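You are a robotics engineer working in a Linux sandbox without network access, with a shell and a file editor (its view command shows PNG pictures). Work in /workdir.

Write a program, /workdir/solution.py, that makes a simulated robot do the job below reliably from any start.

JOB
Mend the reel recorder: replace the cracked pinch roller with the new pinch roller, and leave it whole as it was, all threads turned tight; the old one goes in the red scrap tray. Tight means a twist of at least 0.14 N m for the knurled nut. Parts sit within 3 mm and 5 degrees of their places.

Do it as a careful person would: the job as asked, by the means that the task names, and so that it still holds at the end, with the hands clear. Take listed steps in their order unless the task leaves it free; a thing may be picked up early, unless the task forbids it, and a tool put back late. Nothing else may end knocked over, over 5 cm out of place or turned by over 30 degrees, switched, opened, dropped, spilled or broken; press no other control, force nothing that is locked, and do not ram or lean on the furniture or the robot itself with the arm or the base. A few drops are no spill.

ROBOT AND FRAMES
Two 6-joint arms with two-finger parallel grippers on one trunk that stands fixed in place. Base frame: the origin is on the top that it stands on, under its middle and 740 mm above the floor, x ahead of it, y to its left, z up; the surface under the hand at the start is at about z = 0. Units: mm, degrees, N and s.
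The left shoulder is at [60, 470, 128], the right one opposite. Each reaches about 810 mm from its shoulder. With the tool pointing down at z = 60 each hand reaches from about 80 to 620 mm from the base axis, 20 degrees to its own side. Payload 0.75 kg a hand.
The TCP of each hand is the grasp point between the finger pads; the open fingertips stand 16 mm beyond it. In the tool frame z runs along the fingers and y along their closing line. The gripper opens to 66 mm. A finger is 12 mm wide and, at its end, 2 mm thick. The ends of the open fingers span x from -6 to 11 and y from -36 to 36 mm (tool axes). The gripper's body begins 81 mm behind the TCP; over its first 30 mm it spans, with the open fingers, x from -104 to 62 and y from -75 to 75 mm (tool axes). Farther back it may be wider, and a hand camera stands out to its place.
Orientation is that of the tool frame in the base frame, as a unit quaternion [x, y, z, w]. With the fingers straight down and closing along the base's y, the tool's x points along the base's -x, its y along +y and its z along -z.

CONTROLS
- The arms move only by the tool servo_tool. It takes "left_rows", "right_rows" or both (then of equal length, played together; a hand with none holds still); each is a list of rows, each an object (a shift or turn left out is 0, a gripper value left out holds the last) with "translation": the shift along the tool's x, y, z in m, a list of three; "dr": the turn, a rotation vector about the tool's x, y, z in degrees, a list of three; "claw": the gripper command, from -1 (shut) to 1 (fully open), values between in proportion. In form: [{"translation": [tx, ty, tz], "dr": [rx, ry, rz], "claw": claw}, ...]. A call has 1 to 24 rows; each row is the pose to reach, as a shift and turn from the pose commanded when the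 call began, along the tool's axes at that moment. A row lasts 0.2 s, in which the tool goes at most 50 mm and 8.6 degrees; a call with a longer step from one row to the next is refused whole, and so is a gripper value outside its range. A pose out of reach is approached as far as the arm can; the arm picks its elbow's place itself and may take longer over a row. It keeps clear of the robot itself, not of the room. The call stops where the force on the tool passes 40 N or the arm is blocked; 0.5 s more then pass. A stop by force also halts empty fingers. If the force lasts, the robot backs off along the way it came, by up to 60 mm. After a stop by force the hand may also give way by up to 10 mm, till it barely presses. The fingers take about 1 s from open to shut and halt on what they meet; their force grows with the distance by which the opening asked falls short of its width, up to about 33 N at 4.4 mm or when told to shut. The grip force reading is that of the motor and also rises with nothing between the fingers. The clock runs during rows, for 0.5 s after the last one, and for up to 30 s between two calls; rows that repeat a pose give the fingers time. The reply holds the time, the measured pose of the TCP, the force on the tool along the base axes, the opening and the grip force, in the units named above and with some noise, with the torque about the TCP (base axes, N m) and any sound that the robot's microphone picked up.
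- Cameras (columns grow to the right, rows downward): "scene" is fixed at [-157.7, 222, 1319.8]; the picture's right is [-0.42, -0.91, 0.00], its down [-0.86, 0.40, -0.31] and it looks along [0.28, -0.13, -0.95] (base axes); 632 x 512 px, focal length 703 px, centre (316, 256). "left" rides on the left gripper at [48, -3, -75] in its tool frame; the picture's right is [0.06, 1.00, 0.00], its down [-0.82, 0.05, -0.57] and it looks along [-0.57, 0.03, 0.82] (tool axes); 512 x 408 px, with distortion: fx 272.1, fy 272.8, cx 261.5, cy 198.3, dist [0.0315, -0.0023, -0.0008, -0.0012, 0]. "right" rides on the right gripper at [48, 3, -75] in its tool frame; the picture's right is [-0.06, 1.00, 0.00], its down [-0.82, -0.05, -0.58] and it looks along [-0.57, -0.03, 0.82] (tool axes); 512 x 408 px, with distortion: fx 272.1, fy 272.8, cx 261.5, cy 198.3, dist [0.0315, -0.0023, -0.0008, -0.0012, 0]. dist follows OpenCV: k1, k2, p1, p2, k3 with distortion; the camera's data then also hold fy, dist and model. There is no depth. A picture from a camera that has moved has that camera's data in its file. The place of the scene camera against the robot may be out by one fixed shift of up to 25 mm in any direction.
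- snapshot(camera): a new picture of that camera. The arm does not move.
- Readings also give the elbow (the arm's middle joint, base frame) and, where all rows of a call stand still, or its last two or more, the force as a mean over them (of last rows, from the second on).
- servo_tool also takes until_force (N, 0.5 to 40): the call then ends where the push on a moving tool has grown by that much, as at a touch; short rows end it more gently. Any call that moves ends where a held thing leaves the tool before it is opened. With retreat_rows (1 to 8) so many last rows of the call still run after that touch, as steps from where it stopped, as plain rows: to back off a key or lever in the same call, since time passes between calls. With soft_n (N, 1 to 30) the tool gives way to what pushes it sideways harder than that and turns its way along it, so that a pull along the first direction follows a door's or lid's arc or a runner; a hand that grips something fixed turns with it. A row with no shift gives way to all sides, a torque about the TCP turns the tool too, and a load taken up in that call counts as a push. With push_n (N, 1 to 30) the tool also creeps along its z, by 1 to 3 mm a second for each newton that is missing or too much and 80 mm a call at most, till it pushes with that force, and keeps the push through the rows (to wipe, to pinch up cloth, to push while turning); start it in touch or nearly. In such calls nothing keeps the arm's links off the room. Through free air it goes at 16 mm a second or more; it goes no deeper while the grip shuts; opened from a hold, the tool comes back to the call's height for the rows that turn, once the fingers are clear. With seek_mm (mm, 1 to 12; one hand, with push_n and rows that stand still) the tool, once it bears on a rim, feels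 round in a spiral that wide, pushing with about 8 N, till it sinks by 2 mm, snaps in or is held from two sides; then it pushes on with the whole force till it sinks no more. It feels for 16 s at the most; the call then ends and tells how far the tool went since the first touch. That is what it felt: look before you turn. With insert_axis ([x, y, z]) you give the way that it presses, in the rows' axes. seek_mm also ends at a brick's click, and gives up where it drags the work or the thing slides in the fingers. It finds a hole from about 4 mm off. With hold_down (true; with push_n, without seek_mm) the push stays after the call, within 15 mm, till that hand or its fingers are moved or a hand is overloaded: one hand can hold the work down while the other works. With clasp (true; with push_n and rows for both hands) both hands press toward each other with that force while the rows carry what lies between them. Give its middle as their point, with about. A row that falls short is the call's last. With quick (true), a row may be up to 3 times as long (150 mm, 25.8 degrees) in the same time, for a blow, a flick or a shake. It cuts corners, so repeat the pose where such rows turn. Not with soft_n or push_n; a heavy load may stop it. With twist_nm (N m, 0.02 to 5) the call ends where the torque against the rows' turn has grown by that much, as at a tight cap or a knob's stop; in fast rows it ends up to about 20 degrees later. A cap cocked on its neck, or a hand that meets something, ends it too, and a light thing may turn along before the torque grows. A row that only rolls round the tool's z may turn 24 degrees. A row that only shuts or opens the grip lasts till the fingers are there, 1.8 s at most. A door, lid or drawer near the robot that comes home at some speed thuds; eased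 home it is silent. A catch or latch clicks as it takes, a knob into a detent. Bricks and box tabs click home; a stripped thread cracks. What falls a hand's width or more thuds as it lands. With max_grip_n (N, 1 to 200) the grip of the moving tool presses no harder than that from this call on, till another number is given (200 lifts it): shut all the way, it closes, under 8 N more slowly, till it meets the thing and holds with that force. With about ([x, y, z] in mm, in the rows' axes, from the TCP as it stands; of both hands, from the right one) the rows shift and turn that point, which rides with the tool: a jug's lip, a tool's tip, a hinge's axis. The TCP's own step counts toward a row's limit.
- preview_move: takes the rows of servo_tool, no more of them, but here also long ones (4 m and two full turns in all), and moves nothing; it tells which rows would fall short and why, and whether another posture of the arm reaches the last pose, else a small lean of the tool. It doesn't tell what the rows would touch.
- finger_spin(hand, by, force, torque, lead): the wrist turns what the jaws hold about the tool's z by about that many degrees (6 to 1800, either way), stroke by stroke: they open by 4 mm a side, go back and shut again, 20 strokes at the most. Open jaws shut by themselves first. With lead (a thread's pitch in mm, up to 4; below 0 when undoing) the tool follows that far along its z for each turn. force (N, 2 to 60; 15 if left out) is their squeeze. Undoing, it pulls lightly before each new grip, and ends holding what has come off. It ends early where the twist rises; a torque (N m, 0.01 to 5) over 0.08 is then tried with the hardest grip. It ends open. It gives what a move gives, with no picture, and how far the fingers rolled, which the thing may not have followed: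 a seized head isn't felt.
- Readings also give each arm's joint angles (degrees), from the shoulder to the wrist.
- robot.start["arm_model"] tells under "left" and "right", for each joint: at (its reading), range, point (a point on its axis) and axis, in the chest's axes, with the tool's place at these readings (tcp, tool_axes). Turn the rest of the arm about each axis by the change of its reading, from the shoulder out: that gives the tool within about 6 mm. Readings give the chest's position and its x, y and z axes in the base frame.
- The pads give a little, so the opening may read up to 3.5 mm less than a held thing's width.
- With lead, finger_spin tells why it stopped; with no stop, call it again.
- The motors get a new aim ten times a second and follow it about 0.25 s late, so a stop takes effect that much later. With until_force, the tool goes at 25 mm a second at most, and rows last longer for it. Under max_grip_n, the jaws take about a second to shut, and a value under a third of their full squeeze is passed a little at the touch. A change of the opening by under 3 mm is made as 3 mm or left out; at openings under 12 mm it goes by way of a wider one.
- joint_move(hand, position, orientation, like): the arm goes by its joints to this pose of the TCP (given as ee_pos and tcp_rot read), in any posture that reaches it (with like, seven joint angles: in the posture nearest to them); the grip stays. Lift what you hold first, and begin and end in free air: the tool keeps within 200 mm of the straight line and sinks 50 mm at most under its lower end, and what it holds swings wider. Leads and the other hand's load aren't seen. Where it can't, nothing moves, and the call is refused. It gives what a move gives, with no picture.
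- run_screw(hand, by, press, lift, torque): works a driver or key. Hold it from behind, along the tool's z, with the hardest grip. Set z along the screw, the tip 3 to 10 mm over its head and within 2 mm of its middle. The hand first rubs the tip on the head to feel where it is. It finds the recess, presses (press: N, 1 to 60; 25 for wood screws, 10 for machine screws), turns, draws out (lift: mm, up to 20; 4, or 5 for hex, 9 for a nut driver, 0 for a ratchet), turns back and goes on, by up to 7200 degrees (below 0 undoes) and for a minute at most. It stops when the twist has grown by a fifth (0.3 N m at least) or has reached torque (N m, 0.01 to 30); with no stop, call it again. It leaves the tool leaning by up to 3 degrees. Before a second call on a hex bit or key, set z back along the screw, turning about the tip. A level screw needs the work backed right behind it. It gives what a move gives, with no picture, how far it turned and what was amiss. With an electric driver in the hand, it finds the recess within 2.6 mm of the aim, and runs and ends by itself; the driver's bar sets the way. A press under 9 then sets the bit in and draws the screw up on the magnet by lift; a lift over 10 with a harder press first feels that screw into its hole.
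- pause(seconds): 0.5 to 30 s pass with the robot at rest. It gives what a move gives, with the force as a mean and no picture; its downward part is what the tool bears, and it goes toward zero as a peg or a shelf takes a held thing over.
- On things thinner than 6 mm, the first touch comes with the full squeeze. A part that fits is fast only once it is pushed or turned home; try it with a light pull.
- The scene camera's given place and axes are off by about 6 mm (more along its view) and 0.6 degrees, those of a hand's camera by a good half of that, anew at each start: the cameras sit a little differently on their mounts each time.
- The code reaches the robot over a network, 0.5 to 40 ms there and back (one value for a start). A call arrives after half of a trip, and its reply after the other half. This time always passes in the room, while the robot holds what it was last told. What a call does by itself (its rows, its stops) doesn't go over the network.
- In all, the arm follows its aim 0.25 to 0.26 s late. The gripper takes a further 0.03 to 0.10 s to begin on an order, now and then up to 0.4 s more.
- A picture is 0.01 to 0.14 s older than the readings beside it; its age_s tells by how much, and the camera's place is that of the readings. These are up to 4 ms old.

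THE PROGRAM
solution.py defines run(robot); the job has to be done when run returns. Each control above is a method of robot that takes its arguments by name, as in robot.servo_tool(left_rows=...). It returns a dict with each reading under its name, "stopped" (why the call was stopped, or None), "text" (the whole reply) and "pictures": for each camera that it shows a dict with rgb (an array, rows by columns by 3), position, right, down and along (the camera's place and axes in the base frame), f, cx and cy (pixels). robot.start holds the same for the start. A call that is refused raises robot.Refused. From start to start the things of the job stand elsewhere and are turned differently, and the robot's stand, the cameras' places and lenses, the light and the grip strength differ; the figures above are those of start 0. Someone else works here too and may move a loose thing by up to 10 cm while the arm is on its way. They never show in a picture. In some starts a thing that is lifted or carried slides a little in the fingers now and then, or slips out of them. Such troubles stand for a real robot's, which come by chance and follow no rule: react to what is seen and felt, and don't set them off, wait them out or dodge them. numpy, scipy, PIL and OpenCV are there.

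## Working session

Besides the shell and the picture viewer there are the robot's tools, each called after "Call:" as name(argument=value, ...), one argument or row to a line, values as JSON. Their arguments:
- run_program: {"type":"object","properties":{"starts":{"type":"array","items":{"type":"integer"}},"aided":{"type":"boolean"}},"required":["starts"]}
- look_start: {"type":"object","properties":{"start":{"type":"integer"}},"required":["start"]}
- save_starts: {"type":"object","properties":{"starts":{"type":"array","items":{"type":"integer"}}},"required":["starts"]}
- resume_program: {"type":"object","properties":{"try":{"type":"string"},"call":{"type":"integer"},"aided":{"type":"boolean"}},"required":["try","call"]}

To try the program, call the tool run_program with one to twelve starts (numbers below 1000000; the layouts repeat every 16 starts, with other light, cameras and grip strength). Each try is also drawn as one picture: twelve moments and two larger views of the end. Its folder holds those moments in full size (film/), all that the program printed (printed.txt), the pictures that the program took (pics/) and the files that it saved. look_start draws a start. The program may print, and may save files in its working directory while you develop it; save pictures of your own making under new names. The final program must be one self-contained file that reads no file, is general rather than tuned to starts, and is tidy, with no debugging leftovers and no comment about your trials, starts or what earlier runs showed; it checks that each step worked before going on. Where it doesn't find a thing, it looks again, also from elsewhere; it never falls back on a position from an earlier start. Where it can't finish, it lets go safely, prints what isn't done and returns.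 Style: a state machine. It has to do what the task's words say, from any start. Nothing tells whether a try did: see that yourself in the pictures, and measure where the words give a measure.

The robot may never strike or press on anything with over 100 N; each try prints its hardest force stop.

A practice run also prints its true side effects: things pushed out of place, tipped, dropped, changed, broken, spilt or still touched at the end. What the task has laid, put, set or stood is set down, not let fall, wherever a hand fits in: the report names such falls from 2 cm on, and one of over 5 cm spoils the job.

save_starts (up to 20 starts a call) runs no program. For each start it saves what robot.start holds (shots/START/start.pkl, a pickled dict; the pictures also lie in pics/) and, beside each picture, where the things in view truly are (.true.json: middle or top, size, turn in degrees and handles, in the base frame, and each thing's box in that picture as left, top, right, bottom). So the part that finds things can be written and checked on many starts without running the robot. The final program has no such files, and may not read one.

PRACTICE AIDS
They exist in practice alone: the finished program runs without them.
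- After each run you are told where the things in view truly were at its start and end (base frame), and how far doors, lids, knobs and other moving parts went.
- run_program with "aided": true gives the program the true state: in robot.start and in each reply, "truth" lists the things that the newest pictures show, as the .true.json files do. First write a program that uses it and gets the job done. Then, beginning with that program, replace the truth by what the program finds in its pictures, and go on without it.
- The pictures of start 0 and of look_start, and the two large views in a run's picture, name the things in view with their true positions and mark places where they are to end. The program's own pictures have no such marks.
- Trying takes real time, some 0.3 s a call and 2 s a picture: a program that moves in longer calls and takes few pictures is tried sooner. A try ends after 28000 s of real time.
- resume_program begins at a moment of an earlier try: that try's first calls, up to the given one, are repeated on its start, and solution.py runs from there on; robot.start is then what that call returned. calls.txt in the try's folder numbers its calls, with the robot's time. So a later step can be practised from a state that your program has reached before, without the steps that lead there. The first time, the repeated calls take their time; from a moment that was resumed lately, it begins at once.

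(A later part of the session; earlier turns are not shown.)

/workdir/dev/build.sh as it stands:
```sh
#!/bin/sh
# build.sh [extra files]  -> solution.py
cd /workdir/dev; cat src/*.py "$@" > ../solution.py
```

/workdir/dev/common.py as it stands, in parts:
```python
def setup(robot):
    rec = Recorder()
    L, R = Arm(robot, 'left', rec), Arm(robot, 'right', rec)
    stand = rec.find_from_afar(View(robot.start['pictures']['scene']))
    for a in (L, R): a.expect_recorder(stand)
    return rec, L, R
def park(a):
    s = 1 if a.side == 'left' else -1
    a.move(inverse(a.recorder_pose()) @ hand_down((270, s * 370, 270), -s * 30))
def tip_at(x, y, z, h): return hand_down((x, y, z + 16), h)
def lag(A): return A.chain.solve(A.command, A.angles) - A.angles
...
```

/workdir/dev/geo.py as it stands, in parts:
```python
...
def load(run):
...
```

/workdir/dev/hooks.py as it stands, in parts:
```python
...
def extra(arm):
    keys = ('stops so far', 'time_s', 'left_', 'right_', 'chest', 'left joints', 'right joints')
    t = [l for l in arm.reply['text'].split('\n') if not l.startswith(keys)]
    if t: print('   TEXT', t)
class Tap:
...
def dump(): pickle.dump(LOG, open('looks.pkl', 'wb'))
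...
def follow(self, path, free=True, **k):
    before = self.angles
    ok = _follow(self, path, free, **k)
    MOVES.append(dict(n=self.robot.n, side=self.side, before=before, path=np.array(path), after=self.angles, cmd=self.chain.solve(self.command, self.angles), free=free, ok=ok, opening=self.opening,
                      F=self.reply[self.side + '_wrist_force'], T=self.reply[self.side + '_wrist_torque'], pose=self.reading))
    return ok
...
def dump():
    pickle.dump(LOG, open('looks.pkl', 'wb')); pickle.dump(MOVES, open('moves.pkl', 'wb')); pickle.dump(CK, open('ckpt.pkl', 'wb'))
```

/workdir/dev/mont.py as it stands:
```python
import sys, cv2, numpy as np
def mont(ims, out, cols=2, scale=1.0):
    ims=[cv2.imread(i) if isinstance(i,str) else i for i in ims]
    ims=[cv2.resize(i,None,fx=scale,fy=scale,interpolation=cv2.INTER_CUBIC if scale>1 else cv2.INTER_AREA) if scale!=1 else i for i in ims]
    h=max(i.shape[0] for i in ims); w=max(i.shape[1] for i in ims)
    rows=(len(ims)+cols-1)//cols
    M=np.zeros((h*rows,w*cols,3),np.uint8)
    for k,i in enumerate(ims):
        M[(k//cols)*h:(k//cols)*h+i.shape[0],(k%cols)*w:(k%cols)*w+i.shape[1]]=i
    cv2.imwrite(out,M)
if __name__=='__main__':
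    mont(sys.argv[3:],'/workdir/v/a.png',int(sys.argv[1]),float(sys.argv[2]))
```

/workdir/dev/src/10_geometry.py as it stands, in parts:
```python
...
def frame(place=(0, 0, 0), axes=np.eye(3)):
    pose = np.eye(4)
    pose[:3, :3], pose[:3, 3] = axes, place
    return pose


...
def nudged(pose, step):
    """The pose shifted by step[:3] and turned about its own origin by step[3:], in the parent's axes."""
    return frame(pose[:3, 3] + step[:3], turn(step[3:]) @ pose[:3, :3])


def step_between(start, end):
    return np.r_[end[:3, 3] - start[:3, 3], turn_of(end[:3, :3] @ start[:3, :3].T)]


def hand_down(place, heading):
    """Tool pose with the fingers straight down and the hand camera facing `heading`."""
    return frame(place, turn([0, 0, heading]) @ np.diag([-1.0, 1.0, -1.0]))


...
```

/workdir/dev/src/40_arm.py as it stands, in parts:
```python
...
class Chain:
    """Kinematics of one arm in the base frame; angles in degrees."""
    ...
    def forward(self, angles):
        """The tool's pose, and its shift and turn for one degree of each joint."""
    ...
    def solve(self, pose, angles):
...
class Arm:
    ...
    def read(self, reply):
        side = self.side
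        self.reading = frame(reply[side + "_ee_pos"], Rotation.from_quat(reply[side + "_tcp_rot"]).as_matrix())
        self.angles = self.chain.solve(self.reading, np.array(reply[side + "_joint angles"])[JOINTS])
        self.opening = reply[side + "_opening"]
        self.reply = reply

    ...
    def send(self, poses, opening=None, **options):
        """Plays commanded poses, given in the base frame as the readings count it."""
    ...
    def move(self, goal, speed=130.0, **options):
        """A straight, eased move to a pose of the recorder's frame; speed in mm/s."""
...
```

Call:
run_program(
  starts=[0],
  aided=true,
)

```text
start 0: the program ran to its end; ended at 56 s after 58 calls; force stops 1, the hardest at 42 N; side effects: none; picture: runs/017_start0/film.png
truly, at the start (base frame, mm): reel recorder middle [207.0, 6.0, 58.0], turned -98.0 degrees; new pinch roller middle [177.0, 202.0, 19.0], turned -98.0 degrees; head cover middle [165.0, 12.0, 90.0], turned -98.0 degrees; red scrap tray top [135.0, -206.0, 16.0], turned -98.0 degrees; recorder leaflet middle [553.0, 101.0, 133.0], turned -90.0 degrees; recorder project board middle [225.0, 4.0, 6.0], turned -98.0 degrees; red scrap tray middle [135.0, -206.0, 22.0], turned -98.0 degrees
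truly, at the end (base frame, mm): reel recorder middle [208.0, 6.0, 58.0], turned -98.0 degrees; new pinch roller middle [178.0, 202.0, 19.0], turned -98.0 degrees; head cover middle [165.0, 13.0, 90.0], turned -98.0 degrees; red scrap tray top [135.0, -206.0, 16.0], turned -98.0 degrees; recorder project board middle [225.0, 4.0, 6.0], turned -98.0 degrees; red scrap tray middle [135.0, -206.0, 22.0], turned -98.0 degrees; orange t-shirt middle [420.0, 544.0, 39.0], its own corners (two of the hem, then the upper outer ends) [[415.0, 463.0, 6.0], [397.0, 539.0, 5.0], [518.0, 560.0, 5.0], [347.0, 483.0, 7.0]], the middle of its top edge [473.0, 636.0, 6.0], 17% lying open; wash tub middle [430.0, 535.0, 43.0], turned -90.0 degrees; recorder leaflet middle [553.0, 101.0, 133.0], turned -90.0 degrees
20 grip tz 0.01 Fz -1.6 tip [  0.  -42.9  95.3] open 44.1 (array([ -0.1, -42.4,  90. ]), 0, -98.0) 
22 pull 0 tz -0.03 Fz -9.7 tip [  0.1 -42.9  95.3] open 44.1 (array([ -0.1, -42.4,  90. ]), 0, -98.0) 
24 pull 1 tz 0.00 Fz -7.1 tip [  0.6 -43.   98.2] open 44.1 (array([ -0.1, -42.4,  93. ]), 0, -98.0) 
   TEXT ['heard: pop']
26 pull 2 tz -0.01 Fz -6.1 tip [  0.5 -43.1 101.2] open 44.1 (array([ -0.1, -42.4,  96. ]), 0, -98.0) 
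28 pull 3 tz 0.01 Fz -6.0 tip [  0.3 -43.1 103.7] open 44.1 (array([ -0.1, -42.4,  98. ]), 0, -98.0) 
30 pull 4 tz 0.04 Fz -5.9 tip [  0.1 -43.1 106.8] open 44.1 (array([ -0.1, -42.4, 101. ]), 0, -98.0) 
38 down tz 0.03 Fz 8.6 tip [ -0.3 -43.   96.3] open 44.1 (array([ -0.1, -42.4,  91. ]), 0, -98.0) 
40 push 0 tz 0.08 Fz 18.1 tip [ -0.4 -43.   96.2] open 44.1 (array([ -1.1, -42.6,  91. ]), 0, -98.0) 
42 push 1 tz -0.03 Fz 12.8 tip [ -0.4 -42.9  96.2] open 44.1 (array([ -1.1, -42.6,  91. ]), 0, -98.0) 
44 push 2 tz 0.07 Fz 22.5 tip [ -0.5 -43.   96.1] open 44.1 (array([ -1.1, -42.6,  91. ]), 0, -98.0) 
46 push 3 tz 0.05 Fz 25.7 tip [ -0.1 -43.   95.1] open 44.1 (array([ -0.1, -42.4,  90. ]), 0, -98.0) 
   TEXT ['heard: snap']
48 push 4 tz 0.07 Fz 31.1 tip [ -0.2 -43.   95.1] open 44.1 (array([ -0.1, -42.4,  90. ]), 0, -98.0) 
50 push 5 tz 0.04 Fz 35.0 tip [ -0.3 -43.   95. ] open 44.1 (array([ -0.1, -42.4,  90. ]), 0, -98.0) 
52 push 6 tz 0.04 Fz 37.2 tip [ -0.3 -43.   95. ] open 44.1 (array([  0. , -43.4,  90. ]), 0, -98.0) 
54 push 7 tz 0.01 Fz 2.0 tip [ -0.7 -42.8  94.9] open 44.1 (array([  0. , -43.4,  90. ]), 0, -98.0) stopped in row 3 (right hand): the force on the tool passed its limit at 42 N (the readings are from after the stop); the commanded pose is now the measured one
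   TEXT ['stopped in row 3 (right hand): the force on the tool passed its limit at 42 N (the readings are from after the stop); the commanded pose is now the measured one']
58 end tz -0.02 Fz -4.6 tip [ -1.5 -44.5 134.6] open 65.9 (array([ -0.9, -43.6,  90. ]), 0, -98.0)
```

```bash
cd /workdir/dev
python - <<'EOF'
import json, numpy as np, glob
for s in range(16):
    T = {}
    for f in glob.glob('../shots/%d/pics/*.true.json' % s):
        d = json.load(open(f)); d = d if isinstance(d, list) else d.get('things', d)
        for t in d:
            if 'centre' in t: T[t['name']] = t
    r = T['reel recorder']; a = np.radians(r['yaw']); Rm = np.array([[np.cos(a), -np.sin(a)], [np.sin(a), np.cos(a)]])
    out = []
    for n, t in T.items():
        if n in ('reel recorder', 'head cover', 'new pinch roller', 'red scrap tray', 'recorder project board'): continue
        b = np.radians(t.get('yaw', 0)); Q = np.array([[np.cos(b), -np.sin(b)], [np.sin(b), np.cos(b)]])
        C = np.array([[i, j] for i in (-.5, .5) for j in (-.5, .5)]) * t['size'][:2] @ Q.T + t['centre'][:2]
        C = (C - r['centre'][:2]) @ Rm
        out.append('%s x%d..%d y%d..%d h%d' % (n[:16], C[:, 0].min(), C[:, 0].max(), C[:, 1].min(), C[:, 1].max(), t['size'][2]))
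    print(s, r['centre'][:2], r['yaw'], out)
EOF
cat > e15.py <<'EOF'
def run(robot):
    robot = Tap(robot)
    rec, L, R = setup(robot)
    park(L); A = R
    A.move(hand_down((40, -43, 200), 150))
    print('lag', lag(A)); print({k: v for k, v in A.reply.items() if k not in ('text', 'pictures') and not k.startswith('left')})
    r = robot.preview_move(right_rows=[{'translation': [0, 0, 0.01]}]); print(r['text'])
    def wig():
        q = A.angles; out = []
        for s in (1, -1, 1, -1):
            A.send([A.chain.forward(q + s * 2.5)[0]] * 3) if 0 else A.follow([q + s * 1.5, q + s * 3], free=False); out.append(lag(A))
        print('middle', np.mean(out, 0), 'width', (out[0] + out[2] - out[1] - out[3]) / 4)
    wig()
    A.command = nudged(A.command, np.array([0, 0, 0, 0, 0, 0]))
    for k in range(2):
        goal = nudged(A.reading, np.array([0, 0, 5 * k, 0, 0, 0]))
        t = A.reply['time_s']
        A.read(robot.joint_move(hand='right', position=goal[:3, 3].tolist(), orientation=Rotation.from_matrix(goal[:3, :3]).as_quat().tolist(), like=A.reply['right_joint angles']))
        A.command = goal; print(A.reply['time_s'] - t, 'after', step_between(goal, A.reading)); extra(A); wig()
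EOF
./build.sh hooks.py common.py e15.py
```

```text
0 [207.0, 6.0] -98.0 ['recorder leaflet x-363..79 y204..454 h265']Traceback (most recent call last):
  File "<stdin>", line 13, in <module>
KeyError: 'size'
```

Call:
run_program(
  starts=[0],
  aided=true,
)

```text
start 0: the program ran to its end; ended at 26 s after 17 calls; force stops 0; side effects: none; picture: runs/018_start0/film.png
truly, at the start (base frame, mm): reel recorder middle [207.0, 6.0, 58.0], turned -98.0 degrees; new pinch roller middle [177.0, 202.0, 19.0], turned -98.0 degrees; head cover middle [165.0, 12.0, 90.0], turned -98.0 degrees; red scrap tray top [135.0, -206.0, 16.0], turned -98.0 degrees; recorder leaflet middle [553.0, 101.0, 133.0], turned -90.0 degrees; recorder project board middle [225.0, 4.0, 6.0], turned -98.0 degrees; red scrap tray middle [135.0, -206.0, 22.0], turned -98.0 degrees
truly, at the end (base frame, mm): reel recorder middle [207.0, 6.0, 58.0], turned -98.0 degrees; new pinch roller middle [177.0, 202.0, 19.0], turned -98.0 degrees; head cover middle [165.0, 12.0, 90.0], turned -98.0 degrees; red scrap tray top [135.0, -206.0, 16.0], turned -98.0 degrees; recorder project board middle [225.0, 4.0, 6.0], turned -98.0 degrees; orange t-shirt middle [420.0, 544.0, 39.0], its own corners (two of the hem, then the upper outer ends) [[415.0, 463.0, 6.0], [397.0, 539.0, 5.0], [518.0, 560.0, 5.0], [347.0, 483.0, 7.0]], the middle of its top edge [473.0, 636.0, 6.0], 17% lying open; wash tub middle [430.0, 535.0, 43.0], turned -90.0 degrees; recorder leaflet middle [553.0, 101.0, 133.0], turned -90.0 degrees; red scrap tray middle [135.0, -206.0, 22.0], turned -98.0 degrees
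lag [-0.03  0.7   0.42  0.19 -0.5  -0.67]
{'stopped': None, 'time_s': 6.9, 'right_ee_pos': [171.7, -17.9, 196.3], 'right_tcp_rot': [-0.435, 0.9, -0.005, -0.002], 'right_wrist_force': [0.9, -0.5, 4.7], 'right_wrist_torque': [-0.31, 0.17, -0.05], 'right_opening': 65.9, 'right_grip_force': 0.0, 'right_joint angles': [76.2, 22.0, 0.0, 65.6, -0.2, 92.9, 24.5], 'right_elbow': [100.0, -307.2, 383.9], "right joints allow a turn about the tool's z of": [150.0, -200.0], 'chest position': [-0.1, -0.1, 128.0], 'chest axes': [[1.0, 0.0, 0.0], [0.0, 1.0, 0.0], [0.0, 0.0, 1.0]], 'truth': [{'name': 'reel recorder', 'centre': [207.0, 6.0, 58.0], 'size': [256.0, 196.0, 92.0], 'yaw': -98.0, 'tilt': 0, 'foot_top_z': [12.0, 104.0]}, {'name': 'new pinch roller', 'centre': [177.0, 202.0, 19.0], 'size': [24.0, 24.0, 13.0], 'yaw': -98.0, 'tilt': 0, 'foot_top_z': [12.0, 25.0]}, {'name': 'head cover', 'centre': [165.0, 12.0, 90.0], 'size': [117.0, 45.0, 47.0], 'yaw': -98.0, 'tilt': 0, 'foot_top_z': [66.0, 113.0]}, {'name': 'red scrap tray', 'top': [135.0, -206.0, 16.0], 'size': [92.0, 72.0], 'yaw': -98.0}, {'name': 'recorder project board', 'centre': [225.0, 4.0, 6.0], 'size': [600.0, 250.0, 12.0], 'yaw': -98.0, 'tilt': 0, 'foot_top_z': [0.0, 12.0]}, {'name': 'red scrap tray', 'centre': [135.0, -206.0, 22.0], 'size': [100.0, 80.0, 20.0], 'yaw': -98.0, 'tilt': 0, 'foot_top_z': [12.0, 32.0]}, {'name': 'orange t-shirt', 'centre': [420.0, 544.0, 39.0], 'corners': [[520.0, 516.0, 10.0], [484.0, 645.0, 12.0], [335.0, 582.0, 14.0], [352.0, 435.0, 8.0]], 'top_z': 131.0, 'own_corners': [[415.0, 463.0, 6.0], [397.0, 539.0, 5.0], [518.0, 560.0, 5.0], [347.0, 483.0, 7.0]], 'lies_open': 0.17, 'neck': [473.0, 636.0, 6.0]}, {'name': 'wash tub', 'centre': [430.0, 535.0, 43.0], 'size': [230.0, 300.0, 85.0], 'yaw':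 -90.0, 'tilt': 0, 'foot_top_z': [0.0, 85.0]}, {'name': 'recorder leaflet', 'centre': [553.0, 101.0, 133.0], 'size': [420.0, 193.0, 265.0], 'yaw': -90.0, 'tilt': 0, 'foot_top_z': [0.0, 265.0]}]}
every row is in reach
middle [-0.12 -0.31 -0.28  0.31  0.05 -0.16] width [0.13 1.12 0.41 0.19 0.45 0.01]
0.8000000000000007 after [ 0.4  0.5 -1.3  0.   0.   0. ]
middle [-0.16 -1.45 -0.09  0.05 -0.22 -0.11] width [0.15 1.01 0.68 0.11 0.2  0.15]
0.7999999999999972 after [ 0.3  -0.8  -5.5  -0.61  0.23 -0.09]
middle [-0.13 -1.37 -0.09  0.05 -0.27 -0.04] width [0.08 1.35 0.   0.16 0.44 0.12]
```

```bash
cd /workdir/dev
python - <<'EOF'
import json, numpy as np, glob
for s in range(16):
    T = {}
    for f in glob.glob('../shots/%d/pics/*.true.json' % s):
        d = json.load(open(f)); d = d if isinstance(d, list) else d.get('things', d)
        for t in d:
            if 'centre' in t and 'size' in t: T[t['name']] = t
    r = T['reel recorder']; a = np.radians(r['yaw']); Rm = np.array([[np.cos(a), -np.sin(a)], [np.sin(a), np.cos(a)]])
    out = []
    for n, t in T.items():
        if n in ('reel recorder', 'head cover', 'new pinch roller', 'red scrap tray', 'recorder project board'): continue
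        b = np.radians(t.get('yaw', 0)); Q = np.array([[np.cos(b), -np.sin(b)], [np.sin(b), np.cos(b)]])
        C = np.array([[i, j] for i in (-.5, .5) for j in (-.5, .5)]) * t['size'][:2] @ Q.T + t['centre'][:2]
        C = (C - r['centre'][:2]) @ Rm
        out.append('%s x%d..%d y%d..%d h%d' % (n[-12:], C[:, 0].min(), C[:, 0].max(), C[:, 1].min(), C[:, 1].max(), t['size'][2]))
    print(s, r['centre'][:2], r['yaw'], out)
EOF
python mont.py 4 0.62 ../shots/{1,2,4,5,6,7,8,9,10,11,13,14}/pics/000_scene.png
cat > e16.py <<'EOF'
def run(robot):
    robot = Tap(robot)
    rec, L, R = setup(robot)
    rng = np.random.default_rng(int(abs(L.reading[0, 3]) * 10))
    try:
        for A in (L, R):
            A.read(robot.joint_move(hand=A.side, position=A.reading[:3, 3].tolist(), orientation=Rotation.from_matrix(A.reading[:3, :3]).as_quat().tolist(), like=A.reply[A.side + '_joint angles'])) or None
            A.command = A.last_look
            park(A)
        for A, s, h0 in ((L, -1, 60), (R, 1, 120)):
            for k in range(14):
                x, y, h = s * rng.uniform(20, 250), rng.uniform(-70, 60), h0 + rng.uniform(-85, 85)
                try:
                    A.move(tip_at(x, y, 160, h))
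                    for i in range(3): A.move(tip_at(x + rng.uniform(-20, 20), y + rng.uniform(-20, 20), rng.uniform(140, 180), h), rng.choice([20, 40, 130]))
                except Trouble: pass
            park(A)
    finally: dump()
EOF
./build.sh hooks.py common.py e16.py
```

```text
0 [207.0, 6.0] -98.0 ['rder leaflet x-363..79 y204..454 h265']
1 [204.0, -60.0] -90.0 ['wash tub x-660..-430 y126..426 h85', 'rder leaflet x-397..51 y213..482 h265']
2 [210.0, -28.0] -91.0 ['rder leaflet x-350..69 y186..379 h265']
3 [259.0, -4.0] -79.0 ['rder leaflet x-110..340 y162..438 h265']
4 [252.0, -26.0] -88.0 ['rder leaflet x-397..25 y188..388 h265']
5 [231.0, -46.0] -82.0 ['rder leaflet x-271..158 y258..472 h265']
6 [206.0, -46.0] -97.0 ['rder leaflet x-361..79 y256..498 h265']
7 [229.0, 40.0] -80.0 ['rder leaflet x-306..145 y201..484 h265']
8 [246.0, -3.0] -77.0 ['rder leaflet x-139..319 y175..488 h265']
9 [195.0, 11.0] -94.0 ['rder leaflet x-247..182 y259..473 h265', 'wash tub x-617..-367 y93..408 h85']
10 [255.0, 1.0] -92.0 ['rder leaflet x-162..267 y226..441 h265', 'wash tub x-561..-321 y55..363 h85']
11 [293.0, -26.0] -96.0 ['rder leaflet x-304..135 y166..409 h265']
12 [251.0, 72.0] -76.0 ['rder leaflet x-118..334 y175..457 h265', 'wash tub x-541..-245 y160..507 h85']
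13 [200.0, 33.0] -92.0 ['rder leaflet x-168..276 y255..512 h265', 'wash tub x-581..-341 y110..417 h85']
14 [261.0, -68.0] -80.0 ['wash tub x-645..-367 y144..479 h85']
15 [216.0, -19.0] -92.0 ['rder leaflet x-238..201 y179..421 h265']
```

View /workdir/v/a.png

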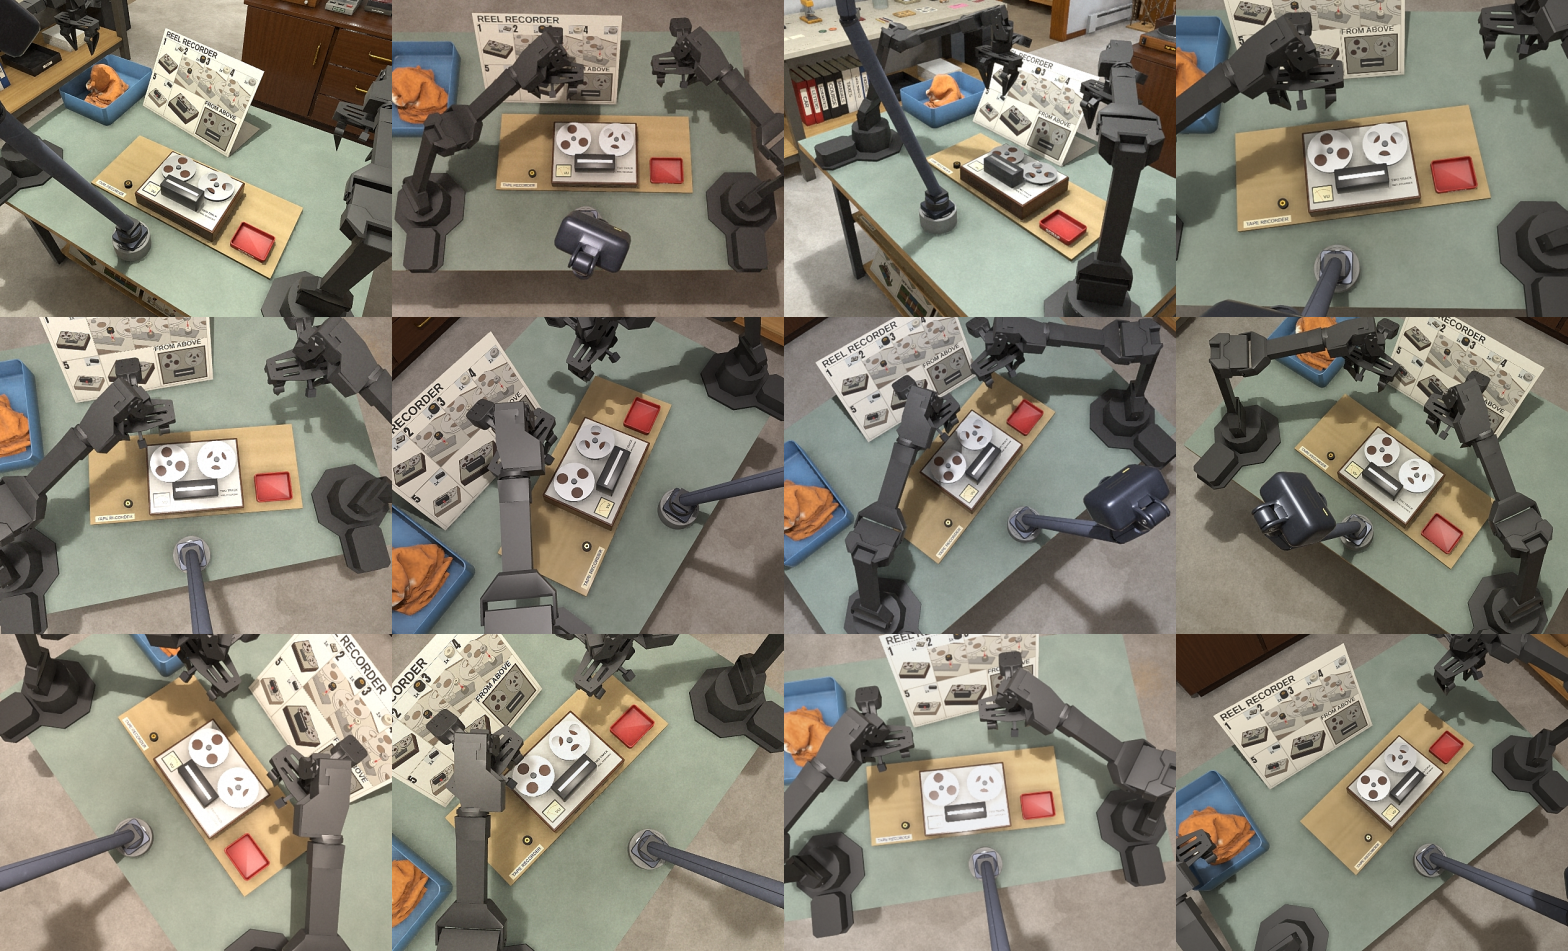

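Call:
run_program(
  starts=[0,3,12],
  aided=true,
)

```text
start 0: the program ran to its end; ended at 225 s after 121 calls; force stops 0; side effects: none; picture: runs/019_start0/film.png
truly, at the start (base frame, mm): reel recorder middle [207.0, 6.0, 58.0], turned -98.0 degrees; new pinch roller middle [177.0, 202.0, 19.0], turned -98.0 degrees; head cover middle [165.0, 12.0, 90.0], turned -98.0 degrees; red scrap tray top [135.0, -206.0, 16.0], turned -98.0 degrees; recorder leaflet middle [553.0, 101.0, 133.0], turned -90.0 degrees; recorder project board middle [225.0, 4.0, 6.0], turned -98.0 degrees; red scrap tray middle [135.0, -206.0, 22.0], turned -98.0 degrees
truly, at the end (base frame, mm): reel recorder middle [207.0, 6.0, 58.0], turned -98.0 degrees; new pinch roller middle [177.0, 202.0, 19.0], turned -98.0 degrees; head cover middle [165.0, 12.0, 90.0], turned -98.0 degrees; red scrap tray top [135.0, -206.0, 16.0], turned -98.0 degrees; orange t-shirt middle [420.0, 544.0, 39.0], its own corners (two of the hem, then the upper outer ends) [[415.0, 463.0, 6.0], [397.0, 539.0, 5.0], [518.0, 560.0, 5.0], [347.0, 483.0, 7.0]], the middle of its top edge [473.0, 636.0, 6.0], 17% lying open; red scrap tray middle [135.0, -206.0, 22.0], turned -98.0 degrees; wash tub middle [430.0, 535.0, 43.0], turned -90.0 degrees; recorder leaflet middle [553.0, 101.0, 133.0], turned -90.0 degrees

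start 3: the program ran to its end; ended at 239 s after 120 calls; force stops 0; side effects: none; picture: runs/019_start3/film.png
truly, at the start (base frame, mm): reel recorder middle [259.0, -4.0, 58.0], turned -79.0 degrees; new pinch roller middle [168.0, 172.0, 19.0], turned -79.0 degrees; head cover middle [217.0, -12.0, 90.0], turned -79.0 degrees; red scrap tray top [259.0, -228.0, 16.0], turned -79.0 degrees; red scrap tray middle [259.0, -228.0, 22.0], turned -79.0 degrees; recorder project board middle [277.0, -1.0, 6.0], turned -79.0 degrees; recorder leaflet middle [576.0, -60.0, 133.0], turned -91.0 degrees
truly, at the end (base frame, mm): reel recorder middle [259.0, -4.0, 58.0], turned -79.0 degrees; new pinch roller middle [168.0, 172.0, 19.0], turned -79.0 degrees; head cover middle [217.0, -12.0, 90.0], turned -79.0 degrees; red scrap tray top [259.0, -228.0, 16.0], turned -79.0 degrees; red scrap tray middle [259.0, -228.0, 22.0], turned -79.0 degrees; orange t-shirt middle [470.0, 544.0, 39.0], its own corners (two of the hem, then the upper outer ends) [[466.0, 463.0, 6.0], [447.0, 539.0, 5.0], [568.0, 560.0, 5.0], [397.0, 483.0, 7.0]], the middle of its top edge [523.0, 636.0, 6.0], 17% lying open; wash tub middle [480.0, 535.0, 43.0], turned -90.0 degrees

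start 12: the program ran to its end; ended at 221 s after 115 calls; force stops 0; side effects: none; picture: runs/019_start12/film.png
truly, at the start (base frame, mm): reel recorder middle [251.0, 72.0, 58.0], turned -76.0 degrees; new pinch roller middle [149.0, 242.0, 19.0], turned -76.0 degrees; head cover middle [209.0, 61.0, 90.0], turned -76.0 degrees; red scrap tray top [265.0, -152.0, 16.0], turned -76.0 degrees; red scrap tray middle [265.0, -152.0, 22.0], turned -76.0 degrees; recorder project board middle [268.0, 76.0, 6.0], turned -76.0 degrees; recorder leaflet middle [584.0, 44.0, 133.0], turned -89.0 degrees; orange t-shirt middle [470.0, 544.0, 39.0], its own corners (two of the hem, then the upper outer ends) [[465.0, 463.0, 6.0], [447.0, 539.0, 5.0], [568.0, 560.0, 5.0], [397.0, 483.0, 7.0]], the middle of its top edge [523.0, 636.0, 6.0], 17% lying open; wash tub middle [480.0, 535.0, 43.0], turned -90.0 degrees
truly, at the end (base frame, mm): reel recorder middle [251.0, 72.0, 58.0], turned -76.0 degrees; new pinch roller middle [149.0, 242.0, 19.0], turned -76.0 degrees; head cover middle [209.0, 61.0, 90.0], turned -76.0 degrees; red scrap tray top [265.0, -152.0, 16.0], turned -76.0 degrees; red scrap tray middle [265.0, -152.0, 22.0], turned -76.0 degrees; orange t-shirt middle [470.0, 544.0, 39.0], its own corners (two of the hem, then the upper outer ends) [[465.0, 463.0, 6.0], [447.0, 539.0, 5.0], [568.0, 560.0, 5.0], [397.0, 483.0, 7.0]], the middle of its top edge [523.0, 636.0, 6.0], 17% lying open; wash tub middle [480.0, 535.0, 43.0], turned -90.0 degrees; recorder project board middle [268.0, 76.0, 6.0], turned -76.0 degrees
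```

```bash
cd /workdir/dev; cat > t_lag.py <<'EOF'
import pickle, sys
exec(''.join(open('src/' + f).read() for f in ('10_geometry.py', '20_shapes.py', '30_vision.py', '40_arm.py')))
np.set_printoptions(suppress=True, linewidth=220, formatter={'float': lambda x: '%5.2f' % x})
for s in (0, 3, 12):
    st = pickle.load(open('../shots/%d/start.pkl' % s, 'rb')); M = pickle.load(open('../runs/019_start%d/moves.pkl' % s, 'rb'))
    for side in ('left', 'right'):
        C = Chain(st['arm_model'][side], frame(st['chest position'], np.array(st['chest axes']).T))
        rows = [[] for _ in range(6)]
        for m in M:
            if m['side'] != side or not m['ok']: continue
            P = np.vstack([m['before'], m['path']]); d = np.zeros(6); run = np.zeros(6)
            for a, b in zip(P[:-1], P[1:]):
                nd = np.where(abs(b - a) > .02, np.sign(b - a), d); run = np.where(nd == d, run, 0) + abs(b - a); d = nd
            pose, J = C.forward(m['after'])
            wr = J[:3] + np.cross(np.radians(J[3:].T), pose[:3, :3] @ [0, 0, -150]).T
            cx = np.cross(np.radians(J[3:].T), pose[:3, 0] * 400)[:, 2]
            for j in range(6):
                if run[j] > .8: rows[j].append((d[j], wr[2, j] / 8, cx[j] / 8, (m['cmd'] - m['after'])[j]))
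        print(s, side)
        for j in range(6):
            r = np.array(rows[j]); 
            if len(r) < 8: print('   ', j, 'few', len(r)); continue
            d, g, cx, y = r.T
            A = np.stack([d * 0 + 1, g, d, d * abs(g), cx], 1); x = np.linalg.solve(A.T @ A + 1e-2 * np.eye(5), A.T @ y)
            A0 = A[:, [0, 2]]; x0 = np.linalg.lstsq(A0, y, rcond=None)[0]
            print('   ', j, len(r), 'g %.2f..%.2f' % (g.min(), g.max()), x, 'rms %.2f' % (y - A @ x).std(), '| simple', x0, '%.2f' % (y - A0 @ x0).std())
EOF
python t_lag.py
```

```text
0 left
    0 43 g 0.00..0.00 [ 0.01  0.00  0.16  0.00  0.00] rms 0.12 | simple [ 0.01  0.16] 0.12
    1 46 g -1.01..-0.49 [ 0.42  1.66  0.29  0.82 -0.03] rms 0.13 | simple [-0.94  0.93] 0.29
    2 51 g -0.65..-0.64 [-0.16  0.70  0.04  0.65  0.10] rms 0.23 | simple [-0.56  0.46] 0.23
    3 few 1
    4 44 g -0.00..0.00 [ 0.19 -0.28  0.24 -0.04 -0.13] rms 0.22 | simple [ 0.12  0.24] 0.23
    5 44 g -0.00..0.00 [-0.00  0.00  0.18 -0.00  0.40] rms 0.18 | simple [-0.00  0.18] 0.18
0 right
    0 49 g 0.00..0.00 [ 0.01  0.00  0.15  0.00  0.00] rms 0.15 | simple [ 0.01  0.15] 0.15
    1 52 g -1.07..-0.49 [ 0.34  1.70  0.29  0.92  0.02] rms 0.14 | simple [-1.02  0.95] 0.32
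    2 54 g -0.65..-0.63 [-0.34  0.16  0.14  0.42 -0.09] rms 0.22 | simple [-0.48  0.41] 0.22
    3 few 0
    4 50 g -0.00..0.00 [ 0.07 -0.20  0.21  0.02 -0.03] rms 0.20 | simple [ 0.06  0.21] 0.20
    5 47 g -0.00..0.00 [ 0.02 -0.00  0.22  0.00 -0.10] rms 0.20 | simple [ 0.02  0.22] 0.20
3 left
    0 46 g 0.00..0.00 [-0.02  0.00  0.13  0.00  0.00] rms 0.16 | simple [-0.02  0.13] 0.16
    1 48 g -1.08..-0.49 [ 0.26  1.45  0.35  0.85 -0.08] rms 0.22 | simple [-1.01  1.03] 0.34
    2 52 g -0.65..-0.63 [-0.33  0.48 -0.50  1.61  0.18] rms 0.31 | simple [-0.55  0.54] 0.32
    3 few 0
    4 46 g -0.00..0.00 [ 0.18 -0.27  0.16 -0.05 -0.23] rms 0.23 | simple [ 0.05  0.17] 0.24
    5 51 g -0.00..0.00 [ 0.00 -0.00  0.19  0.00 -0.20] rms 0.21 | simple [ 0.00  0.19] 0.21
3 right
    0 45 g 0.00..0.00 [-0.02  0.00  0.18  0.00  0.00] rms 0.15 | simple [-0.02  0.18] 0.15
    1 49 g -1.12..-0.50 [-0.05  1.18  0.02  1.12  0.00] rms 0.18 | simple [-1.07  0.99] 0.34
    2 49 g -0.66..-0.63 [ 0.63  1.24 -0.35  1.41 -0.55] rms 0.33 | simple [-0.52  0.55] 0.35
    3 few 0
    4 48 g -0.00..0.00 [-0.06 -0.35  0.24  0.03  0.18] rms 0.27 | simple [ 0.06  0.23] 0.27
    5 46 g -0.00..0.00 [ 0.04  0.00  0.13 -0.00  1.38] rms 0.19 | simple [ 0.04  0.13] 0.19
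12 left
    0 55 g 0.00..0.00 [ 0.00  0.00  0.21  0.00  0.00] rms 0.10 | simple [ 0.00  0.21] 0.10
    1 53 g -0.87..-0.50 [ 0.42  1.86  0.25  0.99  0.02] rms 0.10 | simple [-0.83  0.88] 0.25
    2 46 g -0.65..-0.63 [-0.25  0.23  0.40  0.13 -0.02] rms 0.13 | simple [-0.41  0.49] 0.13
    3 few 0
    4 45 g -0.00..0.00 [ 0.03 -0.28  0.20 -0.01 -0.01] rms 0.18 | simple [ 0.02  0.20] 0.18
    5 55 g -0.00..0.00 [ 0.04  0.00  0.21  0.00  0.36] rms 0.16 | simple [ 0.04  0.21] 0.16
12 right
    0 43 g 0.00..0.00 [-0.04  0.00  0.20  0.00  0.00] rms 0.08 | simple [-0.04  0.20] 0.08
    1 45 g -1.19..-0.49 [ 1.13  2.36  1.08  0.08 -0.17] rms 0.25 | simple [-1.32  1.05] 0.40
    2 47 g -0.65..-0.61 [ 4.61  7.90 -4.37  7.33  0.26] rms 0.44 | simple [-0.36  0.39] 0.53
    3 few 0
    4 46 g -0.00..0.00 [ 0.08 -0.31  0.22 -0.00 -0.12] rms 0.33 | simple [ 0.00  0.21] 0.33
    5 42 g -0.00..0.00 [-0.05 -0.00  0.17  0.00  0.55] rms 0.16 | simple [-0.05  0.17] 0.16
```

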